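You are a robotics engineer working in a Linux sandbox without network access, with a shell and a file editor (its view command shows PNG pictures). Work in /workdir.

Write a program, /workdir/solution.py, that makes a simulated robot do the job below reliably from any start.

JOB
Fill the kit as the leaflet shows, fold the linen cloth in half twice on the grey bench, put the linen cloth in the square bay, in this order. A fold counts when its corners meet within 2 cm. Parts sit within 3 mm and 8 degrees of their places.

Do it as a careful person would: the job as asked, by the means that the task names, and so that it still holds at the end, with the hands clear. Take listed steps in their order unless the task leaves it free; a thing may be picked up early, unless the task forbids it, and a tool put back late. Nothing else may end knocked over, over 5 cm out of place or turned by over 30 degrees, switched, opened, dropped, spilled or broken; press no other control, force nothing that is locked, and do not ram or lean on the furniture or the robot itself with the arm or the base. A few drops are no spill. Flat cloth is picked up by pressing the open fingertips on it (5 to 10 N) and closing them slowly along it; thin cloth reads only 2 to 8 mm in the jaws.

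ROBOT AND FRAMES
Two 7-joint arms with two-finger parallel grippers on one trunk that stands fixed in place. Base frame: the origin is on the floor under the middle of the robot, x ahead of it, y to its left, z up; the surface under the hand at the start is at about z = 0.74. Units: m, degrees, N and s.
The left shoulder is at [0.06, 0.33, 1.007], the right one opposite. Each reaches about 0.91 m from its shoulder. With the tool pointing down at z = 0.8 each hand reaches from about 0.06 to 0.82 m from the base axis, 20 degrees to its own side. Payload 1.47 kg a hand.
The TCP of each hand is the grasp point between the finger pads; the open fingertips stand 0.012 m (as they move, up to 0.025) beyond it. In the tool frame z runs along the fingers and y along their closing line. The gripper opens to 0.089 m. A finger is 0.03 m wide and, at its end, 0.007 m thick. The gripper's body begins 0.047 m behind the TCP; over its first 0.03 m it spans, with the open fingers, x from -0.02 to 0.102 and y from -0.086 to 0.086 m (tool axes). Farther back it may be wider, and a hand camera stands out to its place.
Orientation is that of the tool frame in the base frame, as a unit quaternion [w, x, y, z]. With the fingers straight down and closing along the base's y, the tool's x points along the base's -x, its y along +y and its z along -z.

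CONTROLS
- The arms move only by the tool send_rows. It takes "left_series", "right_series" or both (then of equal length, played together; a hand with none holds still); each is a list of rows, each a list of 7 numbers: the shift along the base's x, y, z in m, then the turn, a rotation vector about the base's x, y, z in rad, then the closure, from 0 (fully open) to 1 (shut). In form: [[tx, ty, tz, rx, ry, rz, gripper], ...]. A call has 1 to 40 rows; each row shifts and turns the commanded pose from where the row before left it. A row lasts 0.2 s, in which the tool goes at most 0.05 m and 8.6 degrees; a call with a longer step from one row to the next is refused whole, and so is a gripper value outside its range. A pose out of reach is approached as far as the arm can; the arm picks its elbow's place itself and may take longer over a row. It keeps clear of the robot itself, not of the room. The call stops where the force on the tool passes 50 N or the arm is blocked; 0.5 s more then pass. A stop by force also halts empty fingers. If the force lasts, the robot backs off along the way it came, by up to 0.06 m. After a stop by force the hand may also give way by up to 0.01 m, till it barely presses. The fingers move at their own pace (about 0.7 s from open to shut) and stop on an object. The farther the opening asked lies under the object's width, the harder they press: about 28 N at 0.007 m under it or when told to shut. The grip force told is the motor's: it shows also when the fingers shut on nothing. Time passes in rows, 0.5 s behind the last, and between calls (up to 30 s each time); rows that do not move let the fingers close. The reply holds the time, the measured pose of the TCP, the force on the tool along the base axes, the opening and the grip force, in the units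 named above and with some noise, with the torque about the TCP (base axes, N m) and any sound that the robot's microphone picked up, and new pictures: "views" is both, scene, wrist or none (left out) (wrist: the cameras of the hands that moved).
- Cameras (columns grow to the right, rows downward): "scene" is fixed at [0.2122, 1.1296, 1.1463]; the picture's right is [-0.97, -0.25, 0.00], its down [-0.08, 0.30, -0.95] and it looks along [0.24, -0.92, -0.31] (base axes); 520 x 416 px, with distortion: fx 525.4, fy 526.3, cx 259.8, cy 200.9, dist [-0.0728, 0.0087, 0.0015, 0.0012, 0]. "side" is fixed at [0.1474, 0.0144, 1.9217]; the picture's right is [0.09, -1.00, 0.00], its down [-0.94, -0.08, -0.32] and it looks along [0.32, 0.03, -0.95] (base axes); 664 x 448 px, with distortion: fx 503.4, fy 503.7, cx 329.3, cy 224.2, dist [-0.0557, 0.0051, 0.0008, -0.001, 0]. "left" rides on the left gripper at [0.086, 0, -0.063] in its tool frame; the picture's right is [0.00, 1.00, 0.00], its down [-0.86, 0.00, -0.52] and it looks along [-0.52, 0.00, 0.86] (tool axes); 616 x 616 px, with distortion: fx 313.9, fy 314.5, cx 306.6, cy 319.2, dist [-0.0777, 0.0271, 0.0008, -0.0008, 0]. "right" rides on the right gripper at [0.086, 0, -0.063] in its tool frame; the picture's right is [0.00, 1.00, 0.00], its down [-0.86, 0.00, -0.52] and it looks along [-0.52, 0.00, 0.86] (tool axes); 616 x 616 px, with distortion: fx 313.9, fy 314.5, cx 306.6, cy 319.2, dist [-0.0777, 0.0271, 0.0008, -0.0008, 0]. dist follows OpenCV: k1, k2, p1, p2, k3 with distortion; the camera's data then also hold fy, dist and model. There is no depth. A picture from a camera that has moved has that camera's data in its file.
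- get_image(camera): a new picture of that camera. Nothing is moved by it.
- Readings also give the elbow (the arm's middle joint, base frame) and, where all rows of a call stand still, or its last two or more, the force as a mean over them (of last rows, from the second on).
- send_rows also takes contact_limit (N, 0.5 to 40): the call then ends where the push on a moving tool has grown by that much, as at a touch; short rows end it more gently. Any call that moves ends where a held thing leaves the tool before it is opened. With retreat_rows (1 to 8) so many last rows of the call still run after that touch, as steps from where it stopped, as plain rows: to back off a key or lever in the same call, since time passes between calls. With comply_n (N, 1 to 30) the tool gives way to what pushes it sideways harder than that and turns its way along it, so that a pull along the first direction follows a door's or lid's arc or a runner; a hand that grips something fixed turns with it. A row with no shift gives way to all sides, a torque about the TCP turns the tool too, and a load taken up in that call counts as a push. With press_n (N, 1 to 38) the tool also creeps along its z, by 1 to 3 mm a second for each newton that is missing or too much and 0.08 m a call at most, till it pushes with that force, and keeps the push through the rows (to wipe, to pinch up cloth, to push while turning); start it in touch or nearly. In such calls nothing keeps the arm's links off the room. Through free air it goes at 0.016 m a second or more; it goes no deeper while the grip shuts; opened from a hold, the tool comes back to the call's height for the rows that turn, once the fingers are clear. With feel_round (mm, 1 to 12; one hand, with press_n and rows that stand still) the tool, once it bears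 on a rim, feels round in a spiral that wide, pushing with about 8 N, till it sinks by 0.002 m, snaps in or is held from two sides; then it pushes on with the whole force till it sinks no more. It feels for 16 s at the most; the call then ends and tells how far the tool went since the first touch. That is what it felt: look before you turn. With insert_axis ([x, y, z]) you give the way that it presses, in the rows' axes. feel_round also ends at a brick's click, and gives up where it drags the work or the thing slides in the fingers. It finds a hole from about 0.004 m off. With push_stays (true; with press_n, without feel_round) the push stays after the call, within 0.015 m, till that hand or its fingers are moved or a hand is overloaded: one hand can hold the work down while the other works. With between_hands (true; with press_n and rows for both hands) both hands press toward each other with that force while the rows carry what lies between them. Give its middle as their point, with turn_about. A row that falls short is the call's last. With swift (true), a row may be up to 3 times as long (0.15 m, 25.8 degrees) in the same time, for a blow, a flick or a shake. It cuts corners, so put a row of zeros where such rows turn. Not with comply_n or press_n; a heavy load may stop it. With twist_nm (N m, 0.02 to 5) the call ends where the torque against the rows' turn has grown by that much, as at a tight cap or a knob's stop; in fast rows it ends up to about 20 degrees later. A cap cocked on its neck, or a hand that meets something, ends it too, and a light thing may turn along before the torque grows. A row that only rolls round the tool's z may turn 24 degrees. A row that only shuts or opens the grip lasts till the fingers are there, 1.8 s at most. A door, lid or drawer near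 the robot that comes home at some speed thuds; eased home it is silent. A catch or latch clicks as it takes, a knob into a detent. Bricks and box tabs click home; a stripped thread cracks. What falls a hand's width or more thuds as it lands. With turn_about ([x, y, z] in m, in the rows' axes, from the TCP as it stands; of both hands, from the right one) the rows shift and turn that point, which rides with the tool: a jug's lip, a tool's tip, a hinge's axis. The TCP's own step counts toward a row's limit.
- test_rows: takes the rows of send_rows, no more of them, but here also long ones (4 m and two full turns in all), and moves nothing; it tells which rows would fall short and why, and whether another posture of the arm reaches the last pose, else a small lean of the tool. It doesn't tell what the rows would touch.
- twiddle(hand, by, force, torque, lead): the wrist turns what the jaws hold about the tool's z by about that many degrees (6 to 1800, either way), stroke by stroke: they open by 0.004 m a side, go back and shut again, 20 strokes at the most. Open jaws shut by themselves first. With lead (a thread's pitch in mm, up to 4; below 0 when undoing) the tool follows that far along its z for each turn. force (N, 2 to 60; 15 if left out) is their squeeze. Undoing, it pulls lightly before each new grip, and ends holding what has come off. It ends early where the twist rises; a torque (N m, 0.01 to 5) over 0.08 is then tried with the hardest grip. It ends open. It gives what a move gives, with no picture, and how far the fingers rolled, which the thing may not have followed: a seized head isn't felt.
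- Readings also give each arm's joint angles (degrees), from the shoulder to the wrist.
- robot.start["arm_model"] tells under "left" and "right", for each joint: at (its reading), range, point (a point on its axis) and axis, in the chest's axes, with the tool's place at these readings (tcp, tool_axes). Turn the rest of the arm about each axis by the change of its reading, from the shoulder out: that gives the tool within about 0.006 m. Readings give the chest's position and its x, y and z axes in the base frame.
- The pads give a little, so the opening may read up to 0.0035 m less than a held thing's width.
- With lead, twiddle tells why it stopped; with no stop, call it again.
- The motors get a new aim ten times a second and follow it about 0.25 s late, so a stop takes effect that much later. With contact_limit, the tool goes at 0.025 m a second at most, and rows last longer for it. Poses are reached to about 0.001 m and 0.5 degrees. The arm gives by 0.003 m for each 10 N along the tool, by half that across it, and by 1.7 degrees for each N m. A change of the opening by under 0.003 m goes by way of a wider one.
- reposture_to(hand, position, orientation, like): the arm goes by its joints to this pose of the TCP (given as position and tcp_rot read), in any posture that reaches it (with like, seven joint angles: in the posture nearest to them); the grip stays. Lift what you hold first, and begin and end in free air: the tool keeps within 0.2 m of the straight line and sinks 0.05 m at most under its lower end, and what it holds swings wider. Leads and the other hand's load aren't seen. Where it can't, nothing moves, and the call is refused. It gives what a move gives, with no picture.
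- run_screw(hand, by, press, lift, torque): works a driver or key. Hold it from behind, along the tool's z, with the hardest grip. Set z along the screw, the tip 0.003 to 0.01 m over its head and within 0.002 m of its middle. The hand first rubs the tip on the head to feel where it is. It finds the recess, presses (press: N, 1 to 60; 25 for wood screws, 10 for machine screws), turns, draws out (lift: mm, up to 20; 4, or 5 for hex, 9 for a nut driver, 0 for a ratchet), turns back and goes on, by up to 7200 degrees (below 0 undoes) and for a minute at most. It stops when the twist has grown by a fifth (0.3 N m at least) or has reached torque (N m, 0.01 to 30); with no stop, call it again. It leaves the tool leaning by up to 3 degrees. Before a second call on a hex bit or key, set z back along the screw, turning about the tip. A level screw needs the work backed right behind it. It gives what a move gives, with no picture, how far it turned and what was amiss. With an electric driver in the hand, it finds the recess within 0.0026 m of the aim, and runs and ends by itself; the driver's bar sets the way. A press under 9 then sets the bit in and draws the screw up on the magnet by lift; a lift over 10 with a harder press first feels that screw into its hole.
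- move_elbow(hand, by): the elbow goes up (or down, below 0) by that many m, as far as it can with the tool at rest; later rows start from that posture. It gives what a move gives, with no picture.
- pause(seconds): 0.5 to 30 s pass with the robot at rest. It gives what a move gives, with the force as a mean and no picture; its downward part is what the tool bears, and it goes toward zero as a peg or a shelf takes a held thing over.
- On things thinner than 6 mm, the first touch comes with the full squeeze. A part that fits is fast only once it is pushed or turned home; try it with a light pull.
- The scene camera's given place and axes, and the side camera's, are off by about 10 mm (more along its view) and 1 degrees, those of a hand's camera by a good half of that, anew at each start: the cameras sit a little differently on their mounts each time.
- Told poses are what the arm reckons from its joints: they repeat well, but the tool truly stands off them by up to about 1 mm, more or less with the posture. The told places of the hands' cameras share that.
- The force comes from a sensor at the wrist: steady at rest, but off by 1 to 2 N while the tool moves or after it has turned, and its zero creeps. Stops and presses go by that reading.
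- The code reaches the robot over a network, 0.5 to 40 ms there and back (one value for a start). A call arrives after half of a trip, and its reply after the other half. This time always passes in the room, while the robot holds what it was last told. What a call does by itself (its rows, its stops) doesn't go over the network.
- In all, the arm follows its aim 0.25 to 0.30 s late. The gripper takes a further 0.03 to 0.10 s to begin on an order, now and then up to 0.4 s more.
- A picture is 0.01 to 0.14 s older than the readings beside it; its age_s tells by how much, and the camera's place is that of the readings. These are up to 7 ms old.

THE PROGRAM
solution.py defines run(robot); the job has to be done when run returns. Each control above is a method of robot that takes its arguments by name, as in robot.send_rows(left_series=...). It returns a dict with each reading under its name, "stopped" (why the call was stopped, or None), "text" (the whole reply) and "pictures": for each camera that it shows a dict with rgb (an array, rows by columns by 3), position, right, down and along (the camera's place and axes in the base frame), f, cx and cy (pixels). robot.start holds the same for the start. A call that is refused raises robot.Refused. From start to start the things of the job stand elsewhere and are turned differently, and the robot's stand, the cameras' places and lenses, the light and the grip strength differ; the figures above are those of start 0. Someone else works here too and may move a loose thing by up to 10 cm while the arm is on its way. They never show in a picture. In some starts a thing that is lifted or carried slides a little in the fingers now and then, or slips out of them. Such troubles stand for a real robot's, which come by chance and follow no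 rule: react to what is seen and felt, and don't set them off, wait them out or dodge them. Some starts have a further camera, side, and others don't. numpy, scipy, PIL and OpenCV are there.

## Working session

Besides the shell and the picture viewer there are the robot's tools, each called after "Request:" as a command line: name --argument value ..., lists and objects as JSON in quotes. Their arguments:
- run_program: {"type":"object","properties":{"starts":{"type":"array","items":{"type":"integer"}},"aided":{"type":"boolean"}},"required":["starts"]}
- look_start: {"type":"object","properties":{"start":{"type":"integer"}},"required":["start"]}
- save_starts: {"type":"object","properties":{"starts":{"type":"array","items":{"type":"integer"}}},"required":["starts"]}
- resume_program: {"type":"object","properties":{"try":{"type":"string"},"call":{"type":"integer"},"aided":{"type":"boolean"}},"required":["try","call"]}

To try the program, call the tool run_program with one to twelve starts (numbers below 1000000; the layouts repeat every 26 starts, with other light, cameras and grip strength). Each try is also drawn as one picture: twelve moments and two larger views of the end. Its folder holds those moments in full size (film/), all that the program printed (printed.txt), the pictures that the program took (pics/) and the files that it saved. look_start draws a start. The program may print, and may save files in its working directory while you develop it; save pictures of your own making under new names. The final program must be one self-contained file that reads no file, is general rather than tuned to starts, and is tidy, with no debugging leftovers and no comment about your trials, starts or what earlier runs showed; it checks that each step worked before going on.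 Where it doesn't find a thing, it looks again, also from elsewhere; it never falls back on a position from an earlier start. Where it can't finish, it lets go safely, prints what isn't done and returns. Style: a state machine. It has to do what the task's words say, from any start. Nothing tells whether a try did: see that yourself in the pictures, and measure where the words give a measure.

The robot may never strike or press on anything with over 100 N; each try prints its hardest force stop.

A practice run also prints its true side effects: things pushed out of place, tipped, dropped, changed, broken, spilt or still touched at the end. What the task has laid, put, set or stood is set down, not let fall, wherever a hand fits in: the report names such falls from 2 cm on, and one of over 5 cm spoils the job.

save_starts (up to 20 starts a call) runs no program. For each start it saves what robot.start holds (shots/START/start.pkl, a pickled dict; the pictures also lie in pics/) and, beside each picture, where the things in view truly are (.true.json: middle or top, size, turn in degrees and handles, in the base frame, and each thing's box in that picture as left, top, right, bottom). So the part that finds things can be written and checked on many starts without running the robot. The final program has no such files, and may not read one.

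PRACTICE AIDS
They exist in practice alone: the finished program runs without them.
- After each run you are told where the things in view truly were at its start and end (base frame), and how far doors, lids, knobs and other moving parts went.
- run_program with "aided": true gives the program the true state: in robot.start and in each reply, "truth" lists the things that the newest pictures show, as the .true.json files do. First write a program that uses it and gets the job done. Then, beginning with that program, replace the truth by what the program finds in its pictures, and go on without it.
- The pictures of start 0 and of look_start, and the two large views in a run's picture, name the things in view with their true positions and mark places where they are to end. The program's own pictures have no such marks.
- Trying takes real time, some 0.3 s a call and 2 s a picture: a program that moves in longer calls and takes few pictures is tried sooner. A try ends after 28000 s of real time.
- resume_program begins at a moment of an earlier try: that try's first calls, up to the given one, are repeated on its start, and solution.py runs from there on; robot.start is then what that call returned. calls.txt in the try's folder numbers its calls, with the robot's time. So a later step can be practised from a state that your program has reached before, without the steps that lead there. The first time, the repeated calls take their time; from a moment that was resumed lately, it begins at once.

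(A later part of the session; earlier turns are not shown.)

```bash
cd /workdir && cat src/c_camera.py src/d_kit.py src/f_plan.py
```

```text
# --------------------------------------------------------------------------
# Cameras
# --------------------------------------------------------------------------

CAMERA_PLACE = np.array([0.086, 0.0, -0.063])
CAMERA_SLANT = 31.0


def viewpoint(target, distance, yaw, slant=0.0, raised=0.0):
    """Waypoint from which the hand camera sees target slant degrees off the vertical, and raised over its axis."""
    frame = tool_frame(yaw, CAMERA_SLANT - slant - raised)
    sight = turn(UP, yaw) @ turn([0, 1, 0], -slant) @ -UP
    return Way(target - distance * sight - frame @ CAMERA_PLACE, frame)


class View:
    """A picture from a hand camera, placed with that hand's calibration."""

    def __init__(self, picture, hand):
        self.rgb = np.ascontiguousarray(picture["rgb"][:, :, :3])
        self.hand = hand
        self.tool_position, self.tool_frame = hand.measured()
        self.opening = hand.opening
        self.told_place = vec(picture["position"])
        axes = np.array([picture["right"], picture["down"], picture["along"]], float).T
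        self.told_axes = Rotation.from_matrix(axes).as_matrix()
        self.focal = vec(picture["f"], picture.get("fy", picture["f"]))
        self.centre = vec(picture["cx"], picture["cy"])
        self.distortion = vec(picture.get("dist", np.zeros(5)))
        self.calibrate(hand.mount_error)

    def calibrate(self, error):
        self.place = self.told_place + self.told_axes @ error[:3]
        self.axes = self.told_axes @ from_rotvec(error[3:6])

    def project(self, points):
        local = (np.asarray(points) - self.place) @ self.axes
        depth = np.maximum(local[..., 2], 1e-3)
        x, y = np.clip(local[..., 0] / depth, -3, 3), np.clip(local[..., 1] / depth, -3, 3)
        k1, k2, p1, p2, k3 = self.distortion
        square = np.minimum(x * x + y * y, 2.5)
        radial = 1 + square * (k1 + square * (k2 + square * k3))
        bent = np.stack([x * radial + 2 * p1 * x * y + p2 * (square + 2 * x * x),
                         y * radial + p1 * (square + 2 * y * y) + 2 * p2 * x * y], -1)
        return bent * self.focal + self.centre

    def rays(self, pixels):
        pixels = np.asarray(pixels, float)
        matrix = np.array([[self.focal[0], 0, self.centre[0]], [0, self.focal[1], self.centre[1]], [0, 0, 1]])
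        flat = cv2.undistortPoints(pixels.reshape(-1, 1, 2), matrix, self.distortion).reshape(-1, 2)
        local = np.column_stack([flat, np.ones(len(flat))])
        return unit(local @ self.axes.T).reshape(*pixels.shape[:-1], 3)

    def on_level(self, pixels, z):
        rays = self.rays(pixels)
        return self.place + rays * ((z - self.place[2]) / np.minimum(rays[..., 2], -1e-3))[..., None]

    @cached_property
    def clear(self):
        """1 where the picture shows the room, 0 on its border and on the hand's own gripper."""
        mask = np.zeros(self.rgb.shape[:2], np.float32)
        mask[4:-4, 4:-4] = 1.0
        for box in gripper_boxes(self.opening)[:-2]:
            corners = np.array(list(itertools.product(*(box + [[-0.001], [0.001]]).T)))
            corners[:, 2] = np.maximum(corners[:, 2], -0.07)
            pixels = self.project(self.tool_position + corners @ self.tool_frame.T)
            cv2.fillConvexPoly(mask, cv2.convexHull(pixels.astype(np.int32)), 0.0)
        return mask

    @cached_property
    def smooth(self):
        return blur(self.rgb.astype(np.float32), 0.7)

    @cached_property
    def tones(self):
        """The picture in tones(), less the colour cast and its general brightness."""
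        picture = tones(self.smooth)
        level = np.percentile(picture[::4, ::4, 0][self.clear[::4, ::4] > 0], 65)
        return picture - np.float32([level, *self.hand.colour_cast])

    def sample(self, image, points):
        return sample(image, self.project(points))


def tones(rgb):
    """Brightness and two colour axes, in which a colour cast is a mere offset."""
    red, green, blue = np.moveaxis(np.log(np.asarray(rgb, np.float32) + 12.0), -1, 0)
    return np.stack([(red + green + blue) / 3.0, 2.0 * (red - green), 2.0 * (blue - green)], -1)


def ramp(values, zero_at, one_at):
    return np.clip((values - zero_at) / (one_at - zero_at), 0.0, 1.0)


def blur(image, sigma):
    return cv2.GaussianBlur(image, (0, 0), sigma)


def sample(image, pixels):
    """Bilinear values at (column, row) places; zero outside the image."""
    flat = np.asarray(pixels, np.float32).reshape(-1, 2)
    padded = np.zeros((-(-len(flat) // 1024), 1024, 2), np.float32)
    padded.reshape(-1, 2)[:len(flat)] = flat
    values = cv2.remap(image, padded, None, cv2.INTER_LINEAR)
    return values.reshape(-1, *image.shape[2:])[:len(flat)].reshape(np.shape(pixels)[:-1] + image.shape[2:])


# --------------------------------------------------------------------------
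# The kit, its parts and the bench around it
# --------------------------------------------------------------------------
# Places are in the kit's frame: origin under its middle, x away from the robot.

BENCH_Z = 0.740
BOARD_Z = 0.752
FLOOR_Z = 0.757
SEAT_Z = 0.760
RAIL_Z = 0.760
RIM_Z = 0.772
BENCH_FRONT = -0.167
BENCH_END = -0.652
LEAFLET_X = (0.186, 0.339)
LEAFLET_Y = (-0.112, 0.308)
LEAFLET_TOP = 1.017
BOARD_X = (-0.147, 0.383)
BOARD_Y = (-0.197, 0.393)
KIT_X, KIT_Y = (-0.118, 0.118), (-0.178, 0.178)
BAY_X, BAY_Y = (-0.087, 0.087), (-0.170, 0.004)
BAY_MIDDLE = (0.0, -0.083)
RAIL_X = (-0.065, 0.065)
WOOD = (215, 185, 135)
WOOD_HUE = (0.24, -0.48)
OWN, PALE, EITHER = range(3)


@dataclass(frozen=True)
class Shape:
    """A turned part, in mm from its foot."""
    bands: tuple  # lower height and radius, upper height and radius, finish
    discs: tuple  # height, radius and finish of circles that show from above
    spot: float  # height of the middle of its coloured bulk
    holds: tuple  # where to grip: height on the part, and how far behind the fingertips; the best first
    pocket_mm: float

    @property
    def height(self):
        return self.bands[-1][2] / 1000.0

    @property
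    def radius(self):
        return max(band[3] for band in self.bands) / 1000.0


JAR = Shape(((0, 16, 19, 16, PALE), (19, 17, 29, 17, OWN)), ((29, 17, OWN),), 25, ((24, 7), (26, 5)), 17.5)
MOULD = Shape(((0, 22, 22, 22, OWN),), ((22, 22, OWN), (22, 15, OWN)), 18, ((20, 3.5),), 22.5)
BEAKER = Shape(((0, 16.5, 40, 17.3, OWN),), ((40, 17.3, OWN), (40, 14.3, OWN)), 26, ((30, 11), (32, 7), (26, 5)), 17.5)
TINT = Shape(((0, 11.3, 40, 11.3, EITHER), (45, 8, 55, 8, PALE), (55, 5, 70, 2.8, OWN)), (), 32, ((31, 11), (34, 6)), 12)
GLOSS = Shape(((0, 12, 43, 12, OWN), (43, 8.8, 78, 8.8, PALE)), ((78, 8.8, PALE),), 24, ((34, 11), (37, 6)), 12.5)
RESIN = Shape(((0, 13.8, 52, 13.8, OWN), (57, 10, 70, 10, OWN), (70, 6.5, 94, 2, OWN)), (), 36, ((41, 11), (45, 6)), 14.5)


@dataclass(frozen=True)
class Part:
    name: str
    shape: Shape
    hue: object  # two colour axes as in tones(), or "black" or "white"
    row: int
    column: int
    mark: tuple  # colour of its pocket's floor

    @property
    def pocket(self):
        return 0.081 - 0.054 * self.row, 0.1445 - 0.054 * self.column

    @property
    def pocket_radius(self):
        return self.shape.pocket_mm / 1000.0

    @property
    def sunk(self):
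        """The part as much as shows of it in its pocket."""
        lowest = (1000.0 * (RIM_Z - SEAT_Z), *self.shape.bands[0][1:])
        return replace(self, shape=replace(self.shape, bands=(lowest, *self.shape.bands[1:])))


LEAFLET = (
    Part("yellow tint bottle", TINT, (0.44, -2.6), 0, 2, (170, 130, 30)),
    Part("small resin bottle", RESIN, "black", 0, 1, (45, 38, 38)),
    Part("red tint bottle", TINT, (2.35, -0.26), 0, 0, (145, 35, 32)),
    Part("blue gel jar", JAR, (-0.62, 0.40), 1, 2, (85, 125, 165)),
    Part("gloss bottle", GLOSS, (-0.8, -0.28), 1, 1, (45, 105, 95)),
    Part("purple gel jar", JAR, (0.60, 0.92), 1, 0, (120, 75, 145)),
    Part("green gel jar", JAR, (-0.39, -0.95), 2, 2, (100, 130, 65)),
    Part("beige gel jar", JAR, (0.24, -0.48), 2, 1, (160, 130, 90)),
    Part("pink gel jar", JAR, (0.77, 0.21), 2, 0, (180, 95, 110)),
    Part("ring mould", MOULD, "white", 3, 2, (160, 150, 140)),
    Part("mixing beaker", BEAKER, (1.45, -1.85), 3, 0, (160, 85, 35)),
)


@dataclass
class Kit:
    """Where the kit stands."""
    middle: np.ndarray
    yaw: float

    def to_base(self, points):
        return np.asarray(points, float) @ turn(UP, self.yaw).T + vec(self.middle, 0.0)

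    def from_base(self, points):
        return (np.asarray(points, float) - vec(self.middle, 0.0)) @ turn(UP, self.yaw)

    def at(self, x, y, z):
        return self.to_base(vec(x, y, z))

    def may_hold_parts(self, points, on_kit):
        """Whether the points lie over the bench, and off the leaflet's stand and, if asked, the kit."""
        x, y, _ = np.moveaxis(self.from_base(points), -1, 0)
        under_leaflet = (x > LEAFLET_X[0]) & (y > LEAFLET_Y[0]) & (y < LEAFLET_Y[1])
        return (x > BENCH_FRONT - 0.007) & ~under_leaflet & (on_kit | (self.surface(points) <= BOARD_Z))

    def surface(self, points, margin=0.0):
        """Height of what is under the points, with each step moved outward by margin."""
        x, y, _ = np.moveaxis(self.from_base(points), -1, 0)

        def within(xs, ys, grown):
            return (x > xs[0] - grown) & (x < xs[1] + grown) & (y > ys[0] - grown) & (y < ys[1] + grown)

        return np.select([within(BAY_X, BAY_Y, -margin), within(KIT_X, KIT_Y, margin),
                          within(RAIL_X, KIT_Y, margin + 0.008), within(BOARD_X, BOARD_Y, margin)],
                         [FLOOR_Z, RIM_Z, RAIL_Z, BOARD_Z], BENCH_Z)


def level_grid(xs, ys, z):
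    """Points of a level, laid out like an image with x along its rows' index."""
    x, y = np.meshgrid(xs, ys, indexing="ij")
    return np.stack([x, y, np.full_like(x, z)], -1)


def circle(count):
    angles = np.arange(count) * 2 * np.pi / count
    return np.column_stack([np.cos(angles), np.sin(angles), np.zeros(count)])


def match_pockets(view, parts, around, radius):
    """Best match of the pockets' pattern near a place: its score, the kit and the level it seems to be at."""
    cell, middle = 0.002, vec(0.0, 0.09, 0.0)
    model = level_grid(np.arange(-52, 53) * cell, np.arange(-39, 40) * cell, 0.0)
    steps = np.arange(-radius - 0.11, radius + 0.11, cell)
    picture, best = tones(view.rgb), (-1.0, None, None)
    for level in RIM_Z + np.arange(-0.015, 0.016, 0.006):
        ground = level_grid(around[0] + steps, around[1] + steps, level)
        flat = view.sample(picture, ground)
        for yaw in range(-12, 13, 4):
            points = model @ turn(UP, yaw) + middle
            pattern = np.full(model.shape, WOOD, np.float32)
            for part in parts:
                pattern[norm(points[..., :2] - part.pocket) < part.pocket_radius] = part.mark
            scores = cv2.matchTemplate(flat, tones(pattern), cv2.TM_CCOEFF_NORMED)
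            _, score, _, (column, row) = cv2.minMaxLoc(scores)
            if score > best[0]:
                best = score, Kit((ground[row + 52, column + 39] - turn(UP, yaw) @ middle)[:2], yaw), level
    return best


def rim_pixels(view, parts, kit, level, reach):
    """Where the pockets' rims show: the pixels, and for each its pocket as x, y and radius."""
    outward, offsets = circle(32), np.arange(-reach, reach + 1e-6, 0.0002)
    pixels, pockets = [], []
    for part in parts:
        centre = vec(part.pocket, level)
        spokes = kit.to_base(centre + outward[:, None] * (part.pocket_radius + offsets)[:, None])
        profiles = view.sample(view.smooth, spokes)
        rise = np.gradient(profiles @ vec(0.5, 0.5, 0.0), axis=1)
        for spoke, slope, profile in zip(spokes, rise, profiles):
            peaks = [i for i in range(1, len(slope) - 1)
                     if slope[i - 1] <= slope[i] > slope[i + 1] and slope[i] > max(1.5, 0.4 * slope.max())]
            if peaks and profile[-1, 0] > 50:
                near = np.clip(slope - 0.6 * slope[peaks[-1]], 0, None) * (abs(np.arange(len(slope)) - peaks[-1]) < 5)
                pixels.append(view.project(near @ spoke / near.sum()))
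                pockets.append(vec(part.pocket, part.pocket_radius))
    return np.reshape(pixels, (-1, 2)), np.reshape(pockets, (-1, 3))


def rim_misses(view, kit, pixels, pockets):
    return norm(kit.from_base(view.on_level(pixels, RIM_Z))[:, :2] - pockets[:, :2]) - pockets[:, 2]


def colour_cast(views, kit):
    """What the light and the camera add to the two colour axes, as the kit's wood tells."""
    wood = kit.to_base(level_grid([-0.054, 0.0, 0.054], np.arange(0.02, 0.16, 0.01), RIM_Z)).reshape(-1, 3)
    return np.median(np.vstack([tones(view.sample(view.rgb, wood)) for view in views]), 0)[1:] - WOOD_HUE


def calibrate(views, around):
    """Fit the kit's place and the camera's mounting error to pictures of the empty pockets."""
    def apply(values):
        for view in views:
            view.calibrate(values[3:])
        return Kit(values[:2], np.degrees(values[2]))

    def misses(values):
        kit = apply(values)
        return 1000.0 * vec(*[rim_misses(view, kit, *rim) for view, rim in zip(views, rims)], values[3:] / 100.0)

    rims = []
    for view in views:
        score, kit, level = match_pockets(view, LEAFLET, around, 0.03)
        if score < 0.55:
            raise Trouble("the kit's pockets do not show")
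        rims.append(rim_pixels(view, LEAFLET, kit, level, 0.005))
    values = vec(kit.middle, np.radians(kit.yaw), np.zeros(6))
    for reach in (0.002, 0.002, None):
        values = least_squares(misses, values, loss="soft_l1", f_scale=0.2, x_scale=0.001).x
        kit = apply(values)
        if reach:
            rims = [rim_pixels(view, LEAFLET, kit, RIM_Z, reach) for view in views]
    if np.median(abs(misses(values))) > 0.5:
        raise Trouble("the pictures of the kit do not agree")
    return apply(values), values[3:]


def pocket_shift(view, parts, kit, hidden):
    """By how much empty pockets stand off their reckoned places; points behind hidden ones are left out."""
    pixels, pockets = rim_pixels(view, parts, kit, RIM_Z, 0.0025)
    mask = view.clear.copy()
    for points in hidden:
        cv2.fillConvexPoly(mask, cv2.convexHull(view.project(points).astype(np.int32)), 0.0)
    shown = sample(cv2.erode(mask, np.ones((9, 9))), pixels) > 0.99
    if shown.sum() < 14:
        return np.zeros(3)

    def misses(shift):
        points = kit.from_base(view.on_level(pixels[shown], RIM_Z + shift[2]) - shift)
        return 1000.0 * vec(norm(points[:, :2] - pockets[shown, :2]) - pockets[shown, 2], shift * (0.2, 0.2, 0.5))

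    return least_squares(misses, np.zeros(3), loss="cauchy", f_scale=0.3, x_scale=0.001).x


# --------------------------------------------------------------------------
# Planning grips and routes
# --------------------------------------------------------------------------

APPROACH = 0.07
BERTH = 0.012
RELEASE_GAP = 0.008
PEDESTAL_RADIUS = 0.075


@dataclass
class Grip:
    """How a part sits in the fingers: its middle and its axis in the tool frame."""
    part: Part
    middle: np.ndarray
    axis: np.ndarray

    @classmethod
    def of(cls, placement, position, frame):
        return cls(placement.part, (placement.middle - position) @ frame, placement.axis @ frame)

    def held(self, position, frame):
        return Placement(self.part, position + frame @ self.middle, frame @ self.axis)

    def tool_pose(self, placement, closing):
        """The pose of the tool that holds a placement, with the fingers closing along a direction."""
        def basis(side, axis):
            side = unit(side - (side @ axis) * axis)
            return np.column_stack([np.cross(side, axis), side, axis])

        frame = basis(closing, placement.axis) @ basis(vec(0, 1, 0), self.axis).T
        return placement.middle - frame @ self.middle, frame


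def possible_grips(part):
    """Grips with what speaks against each, the best first."""
    shape, grips = part.shape, []
    for (rank, (height, depth)), cant, aside in itertools.product(
            enumerate(shape.holds), (0, 15, -15, 30, -30, 45, -45, 58, -58), (0.0, 0.008, -0.008)):
        if cant or not aside:
            axis = vec(np.sin(np.radians(cant)), 0.0, -np.cos(np.radians(cant)))
            point = vec(aside, 0.0, tip_beyond(2 * shape.radius) - depth / 1000.0)
            middle = point + (shape.height / 2 - height / 1000.0) * axis
            grips.append((abs(cant) / 15.0 + 0.4 * rank + 60.0 * abs(aside), Grip(part, middle, axis)))
    return sorted(grips, key=lambda grip: grip[0])


class Scene:
    """What stands on the bench, as far as it is known, and how to get past it."""

    def __init__(self, rig, kit):
        self.kit, self.placements = kit, {}
        sheet = [kit.at(np.interp(z, (BOARD_Z, LEAFLET_TOP), LEAFLET_X) + back, y, z)
                 for y in np.linspace(*LEAFLET_Y, 22) for z in np.linspace(BOARD_Z, LEAFLET_TOP, 18)
                 for back in (-0.005, 0.015)]
        pedestals = [vec(hand.shoulder[:2], z) + PEDESTAL_RADIUS * circle(16)
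                     for hand in (rig.left, rig.right) for z in np.arange(0.75, 1.08, 0.025)]
        wall = [kit.at(x, BENCH_END - 0.005, z) for x in np.arange(-0.3, 0.5, 0.025) for z in np.arange(0.75, 1.4, 0.025)]
        self.fixtures = np.vstack([sheet, *pedestals, wall])

    def obstacles(self, without=None):
        return np.vstack([self.fixtures, *(p.skin() for p in self.placements.values() if p.part != without)])

    def gaps(self, position, frame, opening, obstacles):
        """The gripper's distance from the obstacles' points, and from the ground."""
        boxes = gripper_boxes(opening)
        local = (obstacles - position) @ frame
        local = local[np.all(abs(local - (0.02, 0.0, -0.1)) < (0.12, 0.13, 0.17), 1)][:, None]
        outside = norm(np.maximum(np.maximum(boxes[:, 0] - local, local - boxes[:, 1]), 0.0))
        points = gripper_points(position, frame, opening)
        return outside.min(initial=0.03), np.min(points[:, 2] - self.kit.surface(points, 0.002))

    def best_approach(self, hand, grip, placement, openings, shunned=()):
        """Cost, tool pose and opening of the best way to stand with a grip at a placement."""
        level = unit(np.cross(UP, placement.axis)) if placement.tilt > 5.0 else heading(0.0)
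        obstacles, best = self.obstacles(without=placement.part), (np.inf, None, None, None)
        for spin in range(0, 360, 180 if placement.tilt > 70.0 else 15):
            position, frame = grip.tool_pose(placement, turn(placement.axis, spin) @ level)
            reach = min(hand.reach_margin(position + lift * UP, frame) for lift in (0.0, APPROACH))
            roll, lean = abs(hand.roll(position, frame)), angle_between(frame[:, 2], -UP)
            if reach < 0.003 or roll > 150.0 or lean > 62.0:
                continue
            effort = (roll / 150.0) ** 4 + 0.3 * roll / 150.0 + 2.0 * ramp(reach, 0.04, 0.0) + lean / 60.0
            effort += sum(3.0 for other in shunned if norm(to_rotvec(frame @ other.T)) < 0.6)
            for narrower, opening in enumerate(openings):
                if effort < best[0]:
                    gaps = np.array([self.gaps(position + lift * UP, frame, opening, obstacles)
                                     for lift in (0.0, 0.015, 0.03)]).min(0)
                    cost = effort + 0.6 * narrower + 4.0 * ramp(gaps[0], 0.012, 0.0) ** 2
                    if gaps[0] > 0.001 and gaps[1] > 0.001 and cost < best[0]:
                        best = cost, position, frame, opening
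        return best

    def plan_move(self, hand, source, targets, shunned):
        """The grip, the tool's pose and opening at the source, and the target of the best move.

        Targets come with what speaks against each."""
        width, best = 2 * source.part.shape.radius, (np.inf,)
        for drawback, grip in possible_grips(source.part):
            if drawback > best[0] - 0.5:
                break
            cost, *pick = self.best_approach(hand, grip, source, (width + 0.018, width + 0.009), shunned)
            for objection, target in targets:
                if drawback + cost + objection < best[0]:
                    total = drawback + cost + objection + self.best_approach(hand, grip, target, [width + RELEASE_GAP])[0]
                    best = min(best, (total, grip, *pick, target), key=lambda plan: plan[0])
        if best[0] == np.inf:
            raise Trouble(f"no way to grip the {source.part.name}")
        return best[1:]

    def is_free(self, hand, position, frame, opening, obstacles, grip=None):
        """Whether a pose is in reach, and the hand with what it holds well clear of everything."""
        if hand.reach_margin(position, frame) < 0.0 or min(self.gaps(position, frame, opening, obstacles)) < BERTH:
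            return False
        if grip is None:
            return True
        points = grip.held(position, frame).skin()[::3]
        near = obstacles[norm(obstacles - position) < 0.12]
        return min(np.min(points[:, 2] - self.kit.surface(points, 0.01)),
                   norm(near[:, None] - points).min(initial=1.0)) > BERTH

    def route(self, hand, goal, grip=None):
        """Waypoints that lead up, across and down to the goal, as low as is safe."""
        obstacles = self.obstacles(without=grip and grip.part)
        halfway = (hand.position + goal.position) / 2
        detour = halfway + 0.12 * heading(bearing(halfway - hand.shoulder))
        for lift, vias in itertools.product(np.arange(0.0, 0.2, 0.015), ([], [detour])):
            z = max(hand.position[2], goal.position[2]) + lift
            ways = [Way(vec(hand.position[:2], z)), Way(), *(Way(vec(via[:2], z), step=0.03) for via in vias),
                    Way(vec(goal.position[:2], z), goal.frame, goal.closure, step=0.03), Way()]
            legs = hand.legs(ways)
            if all(self.is_free(hand, position, frame, hand.opening if grip else FULL_OPENING * (1.0 - row[6]),
                                obstacles, grip) for row, position, frame in hand.rows(legs)[legs[0][2]:]):
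                return [*ways, goal]
        raise Trouble("no free route")

    def viewpoints(self, hand, target, distance, count, without=None):
        """Free poses from which the camera sees a place along well different lines."""
        obstacles, others, options = self.obstacles(), self.obstacles(without), []
        ends = self.placements[without].axis * (1, 1, 0) if without and without.shape is BEAKER else np.zeros(3)
        for yaw, slant, farther in itertools.product(range(0, 360, 20), (31, 18, 44), (0.0, 0.035, 0.07)):
            way = viewpoint(target, distance + farther, yaw, slant)
            if hand.can_take(way.position, way.frame, 0.02) and self.is_free(hand, way.position, way.frame, FULL_OPENING, obstacles):
                sight = unit(way.position + way.frame @ CAMERA_PLACE - target)
                ahead = others[(others - target) @ sight > 0.01] - target
                hidden = ramp(norm(np.cross(ahead, sight)).min(initial=1.0), 0.03, 0.0)
                cost = abs(slant - 31) / 26 + farther / 0.07 + (hand.roll(way.position, way.frame) / 130) ** 2 + 2 * hidden
                options.append((cost - 5.0 * abs(sight @ ends), sight, way))
        if not options:
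            raise Trouble("no free place to look from")
        chosen = []
        for _ in range(count):
            chosen.append(min(options, key=lambda option: option[0] + sum(
                5.0 * ramp(angle_between(option[1], other[1]), 45.0, 0.0) for other in chosen)))
        ways = sorted((way for _, _, way in chosen), key=lambda way: hand.roll(way.position, way.frame))
        return ways if hand.roll(hand.position, hand.frame) < np.mean([hand.roll(w.position, w.frame) for w in ways]) else ways[::-1]
```

```bash
cd /workdir && cat dev/devlib.py dev/m0.py dev/m1.py mk.sh st py off.py; cat src/g_filler.py
```

```text
# ---- development helpers ----
import pickle, time
np.set_printoptions(precision=4, suppress=True, linewidth=200)
TRUTH = {}
_note = Rig.note
def _note2(self, reply):
    for t in reply.get('truth') or []: TRUTH[t['name']] = t
    o = [l for l in reply['text'].split('\n') if not l.startswith(('left_', 'right_', 'chest', 't:', 'taken')) and 'joints allow' not in l and 'as much as was asked' not in l and 'stops so far' not in l and 'it sank and' not in l]
    if o: print('  !', reply.get('t'), o)
    return _note(self, reply)
Rig.note = _note2
LOG = []
_vinit = View.__init__
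def _vinit2(self, picture, hand):
    _vinit(self, picture, hand)
    st = hand.rig.state
    if getattr(hand.rig, 'logging', True):
        pic = {k: v for k, v in picture.items() if k != 'rgb'}
        pic['png'] = cv2.imencode('.png', self.rgb)[1]
        LOG.append(dict(pic=pic, side=hand.side, tag=TAG[0], err=hand.mount_error.copy(), truth={t['name']: t for t in st.get('truth') or []},
                        state={k: v for k, v in st.items() if k not in ('pictures', 'truth', 'text')}))
View.__init__ = _vinit2
TAG = ['']
def dump():
    pickle.dump(LOG, open('log.pkl', 'wb'))
def devrig(robot):
    rig = Rig(robot); rig.note(robot.start); return rig
def tr(name): return np.array(TRUTH[name]['centre'])
def own(tag=None, rig=None):
    c = TRUTH['linen cloth']
    if tag: print(tag, c['own_corners'], c['lies_open'], c['top_z'])
    return np.array(c['own_corners'])
def joints(h): print('  J', h.side, h.rig.state['t'], h.reading('joint angles'), 'elbow', h.reading('elbow'), 'err', np.round(h.measured()[0] - h.position, 4))
import builtins
_lines=[]
def print(*a,**k):
    import io; b=io.StringIO(); builtins.print(*a,file=b,**k); _lines.append(b.getvalue())
    open('dev.txt','w').write(''.join(_lines))
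# cloth statistics
def mm(x): return np.round(np.asarray(x)*1000).astype(int).tolist()
def pairs():
    C=own(); return ' '.join(f'{i}{j}:{norm(C[i]-C[j])*1000:.0f}' for i in range(4) for j in range(i+1,4))
def spread(C): return norm(C[:,None]-C).max()
def pplan(p,kit):
    d=lambda s:','.join(map(str,s.attitude.tolist())); c=p.course
    return 'none' if c is None else f"c{p.cost:.1f} b{bearing(c.back):.0f} n{len(c.path)} "+' '.join(d(a)+'>'+d(b) for a,b in zip(p.takes,p.carries))
def wrapm(cls,name,before=None,after=None):
    f=getattr(cls,name)
    def g(self,*a,**k):
        if before: before(self,*a,**k)
        r=f(self,*a,**k)
        if after: after(self,r,*a,**k)
        return r
    setattr(cls,name,g)
def has(): return 'linen cloth' in TRUTH
def _looked(F,r):
    m=F.cloth.map; b=m.box(F.back); s=f'  a{m.area/CLOTH_SIDE**2:.2f} {b.depth*1000:.0f}x{b.width*1000:.0f} f{m.area/b.depth/b.width:.2f}'
    if not has(): print(s); return
    C=own()
    if F.is_open():
        Q=m.quadrangle(b); Q=Q[[norm(Q-c).argmin() for c in C]]; sk=lambda C:(norm(C[0]-C[2])-norm(C[1]-C[3]))/2**.5*1000
        print(s,'skew %.0f true %.0f'%(sk(Q),sk(C)),'err',mm(norm(Q-C)),'gap',mm([m.gap(q) for q in Q]))
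    elif 0.45<m.area/CLOTH_SIDE**2<0.6 and b.depth<0.17:
        u=unit(C[2]+C[3]-C[0]-C[1]); print(s,'along',mm([(C[0]-C[1])@u,(C[3]-C[2])@u]),'back',mm([(C[0]-C[1])@b.back,(C[3]-C[2])@b.back]),'z',mm(C[:,2]-0.741))
    else:
        print(s,' '.join(f"{'S' if k.striped else 'p'}{k.score:.2f}/c{norm(C-k.tip).argmin()}:{norm(C-k.tip).min()*1000:.0f}" for k in F.cloth.corners[:4]))
wrapm(Folder,'look',after=_looked)
JAW=[]
wrapm(Folder,'take',after=lambda F,r,p,s: JAW.append(round(p.hand.opening*1000,1)))
def _laid(F,r,p): print('  ',pplan(p,F.kit),JAW); JAW.clear()
wrapm(Folder,'lay',after=_laid)
def _pk(F,r,packet,end,back):
    along,across=((packet.outline-end)@np.array([back,np.cross(back,UP)]).T).T
    s=f'  packet {along.max()*1000:.0f}x{np.ptp(across[along>along.max()-0.05])*1000:.0f} {JAW} {F.rig.right.opening*1000:.1f}'; JAW.clear()
    if has(): C=own(); s+=f' SPREAD {spread(C)*1000:.0f} back {mm((C-end)@back)} side {mm((C-end)@np.cross(back,UP))} z {mm(C[:,2]-0.741)}'
    print(s)
wrapm(Folder,'is_packet',after=_pk)
def _st(F,r,packet):
    b=packet.box(heading(F.kit.yaw)); P=F.kit.from_base(packet.outline)[:,:2]-BAY_MIDDLE
    s=f'  bay {r} {b.depth*1000:.0f}x{b.width*1000:.0f} f{packet.area/b.depth/b.width:.2f} {mm(P.min(0))} {mm(P.max(0))}'
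    if has(): C=F.kit.from_base(own())-vec(BAY_MIDDLE,FLOOR_Z); s+=f' FINAL {spread(C)*1000:.0f} x {mm(C[:,0])} y {mm(C[:,1])} z {mm(C[:,2])}'
    print(s)
wrapm(Folder,'is_stowed',after=_st)
QUIET=('next_part','put_part','find_cloth','sight_left','sight_right','stow_cloth','check_bay')
def spy(job):
    for st in State:
        n=st.name.lower()
        if hasattr(job,n):
            def wrapf(f,n):
                def g():
                    TAG[0]=n+(' '+job.part.name if job.part else '')
                    if n not in QUIET: print(round(job.rig.state['t']),TAG[0])
                    return f()
                return g
            setattr(job,n,wrapf(getattr(job,n),n))
def main(robot,prepare=None):
    np.set_printoptions(precision=1)
    job=Job(robot); job.rig.note(robot.start)
    if prepare: prepare(job)
    spy(job)
    try: job.run(); print('END',round(job.rig.state['t']))
    except Exception:
        import traceback; print(traceback.format_exc()[-900:])
    finally: dump()
def cloth_only(job,most=14):
    def sr():
        job.rig.left.travel(parked(job.rig.left,None)); kit=job.sight(job.rig.right); sc=Scene(job.rig,kit)
        print('CAL',repr((kit.middle.round(5).tolist(),round(float(kit.yaw),3),job.rig.right.mount_error.round(5).tolist(),job.rig.right.colour_cast.round(3).tolist())))
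        for p in LEAFLET: sc.placements[p]=standing(p,kit.at(*p.pocket,SEAT_Z))
        job.folder=Folder(job.rig,sc); return State.FIND_CLOTH
    job.sight_right=sr; job.check_kit=lambda: State.END
    RULES[State.FIND_CLOTH]=(most,State.FIND_CLOTH)
def prep(job):
    cloth_only(job,8)
    def cb():
        job.folder.is_stowed(job.folder.look_into_bay()); return State.END
    def f2():
        job.folder.fold_twice(); return State.STOW_CLOTH
    job.check_bay=cb; job.fold_twice=f2
def run(robot): main(robot,prep)
#!/bin/bash
cd /workdir; cat src/*.py dev/devlib.py "$@" > solution.py; python3 -m py_compile solution.py && date
#!/bin/bash
# st runprefix : dev.txt of all starts of a run, repeats dropped
cd /workdir; for r in $(ls -d runs/$1* | sort -t t -k3 -n); do echo "== ${r#runs/}"; grep -v -e ^CAL $r/dev.txt | sed "s/, 'hardest press[^']*'//; /^  ! [0-9.]* \['hardest/d; s/ out of reach, approached as far as the arm can//" | awk '{k=$0; gsub(/[0-9.]/,"",k); if (k ~ /ecover|ECOVER|!/ && ++n[k]>2) next; print}' | cut -c1-${W:-170} | ${G:-cat}; done; date
#!/bin/bash
cd /workdir; PYTHONPATH=$PYTHONPATH:/workdir python3 "$@"
# offline helpers: load library and logged views
import pickle,glob,cv2,numpy as np,types,sys
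src=''.join(open(f).read() for f in sorted(glob.glob('/workdir/src/*.py')))
open('/tmp/libcat.py','w').write(src)
sys.path.insert(0,'/tmp'); sys.dont_write_bytecode=True
from libcat import *
np.set_printoptions(precision=4,suppress=True,linewidth=200)
class FakeRig(Rig):
    def __init__(s,state):
        s.state=state; s.left,s.right=Hand(s,'left'),Hand(s,'right')
def views(path,tags=None,side=None):
    if not path.endswith('.pkl'): path=f'/workdir/runs/{path}/log.pkl'
    out=[]
    for l in pickle.load(open(path,'rb')):
        if tags and l['tag'] not in tags: continue
        if side and l['side']!=side: continue
        rig=FakeRig(l['state']); h=getattr(rig,l['side']); h.mount_error=l['err']
        pic=dict(l['pic']); pic['rgb']=cv2.imdecode(pic['png'],1)
        v=View(pic,h); v.truth=l['truth']; v.tag=l['tag']; v.rig=rig; out.append(v)
    return out
def save(name,ims,cols=3,w=None):
    ims=[np.ascontiguousarray(i) for i in ims]
    if w: ims=[cv2.resize(i,(w,int(i.shape[0]*w/i.shape[1])),interpolation=cv2.INTER_AREA if w<i.shape[1] else cv2.INTER_CUBIC) for i in ims]
    H=max(i.shape[0] for i in ims); W=max(i.shape[1] for i in ims)
    ims=[np.pad(i if i.ndim==3 else np.dstack([i]*3),((0,H-i.shape[0]),(0,W-i.shape[1]),(0,0))) for i in ims]
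    while len(ims)%cols: ims.append(ims[0]*0)
    cv2.imwrite(f'/workdir/v/{name}.png',np.vstack([np.hstack(ims[i:i+cols]) for i in range(0,len(ims),cols)])[:,:,::-1])
import os
def calibrated(run,tags=None):
    """left views of a survey run with calibration applied"""
    f=f'/workdir/runs/{run}/cal.pkl'
    V=views(run,side='left')
    if os.path.exists(f): mid,yaw,err=pickle.load(open(f,'rb')); kit=Kit(mid,yaw)
    else:
        W=[v for v in V if v.tag in('over','lkit')]; K=np.array(W[1].truth['class kit']['centre'])
        kit,err=calibrate(W,K+[0,0.09,0]); pickle.dump((kit.middle,kit.yaw,err),open(f,'wb'))
    T={}
    for v in V: v.calibrate(err); T.update(v.truth)
    cast=colour_cast([v for v in V if v.tag=='lkit'],kit)
    for v in V: v.hand.colour_cast=cast
    return [v for v in V if not tags or v.tag in tags],kit,T

def draw(v,pls,scale=1,im=None):
    if im is None: im=cv2.resize(v.rgb,None,fx=scale,fy=scale,interpolation=cv2.INTER_CUBIC)
    for p in pls:
        if p is None: continue
        pts,_,sh=outline(p.part.shape,p.middle,p.axis,v)
        for q in v.project(pts[sh]): cv2.circle(im,tuple(((q+0.5)*scale-0.5).round().astype(int)),1 if scale>1 else 0,(0,255,0),-1)
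    return im

def logged(run):
    """views of a Job run with calibration and cast as the program had them, and the kit"""
    V=views(run); K=None
    W=[v for v in V if v.tag.startswith('find_kit') and v.hand.side=='left']
    f=f'/workdir/runs/{run}/cal.pkl'
    if os.path.exists(f): mid,yaw,err=pickle.load(open(f,'rb')); kit=Kit(mid,yaw)
    else:
        kit,err=calibrate(W[-5:],np.array(W[-1].truth['class kit']['centre'])+[0,0.09,0]); pickle.dump((kit.middle,kit.yaw,err),open(f,'wb'))
    for v in W: v.calibrate(err)
    cast=colour_cast(W[-5:],kit); T={}
    for v in V:
        if v.hand.side=='left': v.hand.colour_cast=cast
        T.update(v.truth); v.all=dict(T)
    return V,kit
def P(n): return [q for q in LEAFLET if q.name.startswith(n)][0]
def closeup(v,pl,half=0.06,size=480,dots=True):
    c=v.project(pl.middle); r=half*v.focal[0]/((pl.middle-v.place)@v.axes[:,2]); k=size/(2*r)
    M=np.array([[k,0,size/2-k*c[0]],[0,k,size/2-k*c[1]]]); im=cv2.warpAffine(v.rgb,M,(size,size),flags=cv2.INTER_CUBIC)
    if dots:
        pts,out,sh=outline(pl.part.shape,pl.middle,pl.axis,v)
        f=edge_fit(pl.part,*(v.sample(v.tones,pts+w*out) for w in(-1.5,1.5)))
        for q,ff in zip(v.project(pts[sh]),f[sh]): cv2.circle(im,tuple((M@[*q,1]).round().astype(int)),2,(int(255*(1-ff)),int(255*ff),0),-1)
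    return im

def top(v,c,half=0.16,cell=0.001,z=0.741,marks=True):
    s=-np.arange(-half,half,cell); g=level_grid(c[0]+s,c[1]+s,z); im=v.sample(v.rgb,g).copy()
    if marks and 'linen cloth' in v.truth:
        for i,q in enumerate(v.truth['linen cloth']['own_corners']):
            r=v.on_level(v.project(np.array(q)),z); p=(int(round((c[1]+half-r[1])/cell)),int(round((c[0]+half-r[0])/cell)))
            cv2.circle(im,p,2,(255,0,0),-1); cv2.putText(im,str(i),(p[0]+5,p[1]),0,0.45,(255,255,0),1)
    return im

def kit_of(run):
    for v in views(run):
        if 'class kit' in v.truth: return Kit(np.array(v.truth['class kit']['centre'][:2]),0.0)
def drawmap(cl,v,half=0.16,cell=0.0008,text='',least=0.15):
    m=cl.map; c=m.middle; im=top(v,c,half,cell); f=lambda r:(int(round((c[1]+half-r[1])/cell)),int(round((c[0]+half-r[0])/cell)))
    for q in m.outline[::3]: cv2.circle(im,f(q),0,(0,255,0),-1)
    for k in cl.corners:
        if k.score>least:
            col=(0,255,255) if k.striped else (255,0,255)
            for e in k.edges: cv2.line(im,f(k.tip),f(k.tip+0.015*e),col,1)
            cv2.putText(im,f'{k.score*100:.0f}/{(k.tip[2]-BENCH_Z)*1000:.0f}',f(k.tip-0.014*k.inward+[-0.004,0.02,0]),0,0.45,col,1)
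    cv2.putText(im,text,(5,20),0,0.6,(255,255,0),2)
    return im
def pplan(p,kit):
    d=lambda s:tuple(s.attitude.tolist())
    c=p.course
    return 'none' if c is None else f"cost {p.cost:.1f} back {bearing(c.back):.0f} n{len(c.path)} c{c.cost:.1f} end {kit.from_base(c.path[-2])[:2].round(2)} {[(d(a),d(b)) for a,b in zip(p.takes,p.carries)]}"
# --------------------------------------------------------------------------
# Filling the kit
# --------------------------------------------------------------------------

SEARCH_AREAS = ((0.02, 0.33), (0.07, 0.42), (-0.04, 0.36), (0.0, 0.1), (0.02, 0.25), (0.0, -0.05))


def standing(part, foot):
    return Placement(part, foot + UP * part.shape.height / 2, UP)


class Filler:
    """The steps by which one hand brings a part into its pocket."""

    def __init__(self, hand, scene):
        self.hand, self.scene, self.kit = hand, scene, scene.kit
        self.grip, self.target, self.shunned = None, None, []
        self.seated, self.lost_at = set(), None
        self.areas = itertools.cycle(SEARCH_AREAS)

    def seat(self, part):
        return standing(part, self.kit.at(*part.pocket, SEAT_Z))

    def parking(self, part):
        """A free place in the bay, where a part can stand to be gripped anew."""
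        others = self.scene.obstacles(without=part)
        feet = [self.kit.at(*(vec(BAY_MIDDLE) + shift), FLOOR_Z) for shift in itertools.product((0, -0.04, 0.04), repeat=2)]
        return standing(part, max(feet, key=lambda foot: min(0.07, norm(others - foot).min())))

    def lose(self, part, place):
        self.scene.placements.pop(part, None)
        self.lost_at = place

    def go(self, goal):
        self.hand.move(*self.scene.route(self.hand, goal, self.grip))

    def look_from(self, ways):
        views = []
        for way in ways:
            way.closure = 0.0
            self.go(way)
            views.append(self.hand.look())
        return views

    def survey(self):
        """Look over an area from three sides and note where the missing parts are."""
        around = self.kit.at(*next(self.areas), BOARD_Z) if self.lost_at is None else vec(self.lost_at[:2], BOARD_Z)
        self.lost_at, known = None, self.scene.placements
        views = self.look_from(self.scene.viewpoints(self.hand, around, 0.33, 3))
        for least in (SURE_SCORE, SEEN_SCORE):
            for part in LEAFLET:
                placement = None if part in known else find_part(part, views, self.kit, around, 0.24, known.values())
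                if placement and placement.score > least:
                    known[part] = placement

    def check_seat(self, part, views):
        """Measure a part that should sit in its pocket, and note whether it does."""
        seat = self.seat(part)
        freedom = (np.eye(3), np.eye(3)) if len(views) > 1 else (np.eye(3)[:2], [])
        seen = right_way_round(refine(replace(seat, part=part.sunk), views, *freedom), views)
        self.seated.discard(part)
        if seen.score > STILL_THERE_SCORE and norm(seen.middle - seat.middle) < 0.004 and seen.tilt < 7.0:
            self.seated.add(part)
            self.scene.placements[part] = seat
        return part in self.seated

    def inspect(self, part):
        """Measure a part from close by; it is forgotten if it is no longer there."""
        known = self.scene.placements
        views = self.look_from(self.scene.viewpoints(self.hand, known[part].middle, 0.17, 2, part))
        place = known.pop(part).middle
        if not self.check_seat(part, views):
            placement = find_part(part, views, self.kit, place, 0.05, known.values())
            if placement is None:
                self.lose(part, place)
                raise Trouble(f"the {part.name} is not where it was")
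            known[part] = placement

    def check_neighbours(self, view, part):
        """Raise if a loose part that is in plain view no longer shows at its place."""
        for other in list(self.scene.placements.values()):
            rest = [p for p in self.scene.placements.values() if p is not other]
            sight = unit(view.place - other.middle)
            covered = any((p.middle - other.middle) @ sight > 0 and
                          norm(np.cross(p.skin() - other.middle, sight)).min() < 0.02 for p in rest)
            in_view = outline(other.part.shape, other.middle, other.axis, view)[2].mean() > 0.85
            if other.part != part and in_view and not covered and other.part not in self.seated:
                if refine(other, [view], np.eye(3)[:2], [], (6, 4, 3)).score < 0.7 * STILL_THERE_SCORE:
                    self.lose(other.part, other.middle)
                    raise Trouble(f"the {other.part.name} has moved")

    def pick(self, part):
        hand, source, width = self.hand, self.scene.placements[part], 2 * part.shape.radius
        targets = [(0.0, self.seat(part))]
        if norm(source.middle - self.parking(part).middle) > 0.03 or source.tilt > 8.0:
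            targets.append((4.0, self.parking(part)))
        grip, position, frame, opening, self.target = self.scene.plan_move(hand, source, targets, self.shunned)
        self.go(Way(position + APPROACH * UP, frame, closure_for(opening + 0.02)))
        view = hand.look()
        seen = refine(source, [view], np.eye(3)[:2], [], (6, 4, 3, 2))
        if seen.score < STILL_THERE_SCORE or norm(seen.middle - source.middle) > 0.004:
            self.shunned.append(frame)
            raise Trouble(f"the {part.name} has moved")
        self.check_neighbours(view, part)
        self.shunned.append(frame)
        position = position + seen.middle - source.middle
        hand.move(Way(position + APPROACH * UP, closure=closure_for(opening), rows=2))
        if hand.move(Way(position, step=0.01), contact_limit=6.0):
            raise Trouble(f"the fingers met something beside the {part.name}")
        hand.move(Way(closure=closure_for(width - 0.003), rows=3), Way(closure=1.0))
        if not width - 0.006 < hand.opening < width + 0.003:
            hand.move(Way(closure=closure_for(opening), rows=3))
            raise Trouble(f"the fingers missed the {part.name}")
        self.grip, self.shunned = grip, []
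        del self.scene.placements[part]
        hand.move(Way(position + 0.01 * UP, rows=2), Way(position + 0.04 * UP, rows=2))
        self.check_hold()

    def holds(self):
        return self.grip is not None and self.hand.opening > 0.5 * self.grip.part.shape.radius

    def check_hold(self):
        if not self.holds():
            raise Trouble(f"the {self.grip.part.name} slipped out")

    def hover(self):
        """Carry the held part over its target and measure the pockets anew; gives the pose in which it sits there."""
        hand, part = self.hand, self.grip.part
        _, position, frame, _ = self.scene.best_approach(hand, self.grip, self.target, [2 * part.shape.radius + RELEASE_GAP])
        if position is None:
            raise Trouble(f"no way to set the {part.name} down")
        self.go(Way(position + (APPROACH - 0.005) * UP, frame))
        self.check_hold()
        view = hand.look()
        hidden = [self.grip.held(view.tool_position, view.tool_frame), *self.scene.placements.values()]
        return position + pocket_shift(view, [p for p in LEAFLET if p not in self.seated], self.kit, [p.skin() for p in hidden]), frame

    def put(self):
        """Set the held part down at its target; on a pocket's rim it feels round for the way in."""
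        def is_down():
            return hand.position[2] < position[2] + 0.005

        hand, part = self.hand, self.grip.part
        into_pocket = np.allclose(self.target.middle, self.seat(part).middle)
        position, frame = self.hover()
        hand.move(Way(vec(position[:2], hand.position[2]), frame), Way(position + 0.02 * UP, step=0.015), Way())
        touched = hand.move(Way(position - 0.01 * UP, step=0.0025), contact_limit=4.0)
        for feeling in ({}, {"feel_round": 4.0}):
            if into_pocket and not is_down():
                hand.move(Way(rows=6), press_n=8.0, insert_axis=[0.0, 0.0, -1.0], **feeling)
        self.check_hold()
        if not touched or (into_pocket and not is_down()):
            raise Trouble(f"the {part.name} did not come down to its place")
        self.let_go()
        if into_pocket and not self.check_seat(part, [hand.look()]):
            raise Trouble(f"the {part.name} does not show in its pocket")

    def let_go(self):
        hand, part = self.hand, self.grip.part
        hand.move(Way(closure=closure_for(2 * part.shape.radius + RELEASE_GAP)), Way(rows=2))
        self.scene.placements[part], self.grip = self.target, None
        hand.move(Way(hand.position + 0.02 * UP, step=0.01), Way(hand.position + APPROACH * UP, step=0.025),
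                  Way(closure=0.2, rows=2))

    def rise(self):
        """Lift the hand straight out of whatever it is in."""
        if self.hand.position[2] < RIM_Z + 0.11:
            self.hand.move(Way(self.hand.position + 0.05 * UP, step=0.015))

    def check_kit(self):
        views = self.look_from(self.scene.viewpoints(self.hand, self.kit.at(0.0, 0.09, RIM_Z), 0.24, 3))
        return all([self.check_seat(part, views) for part in LEAFLET])
```

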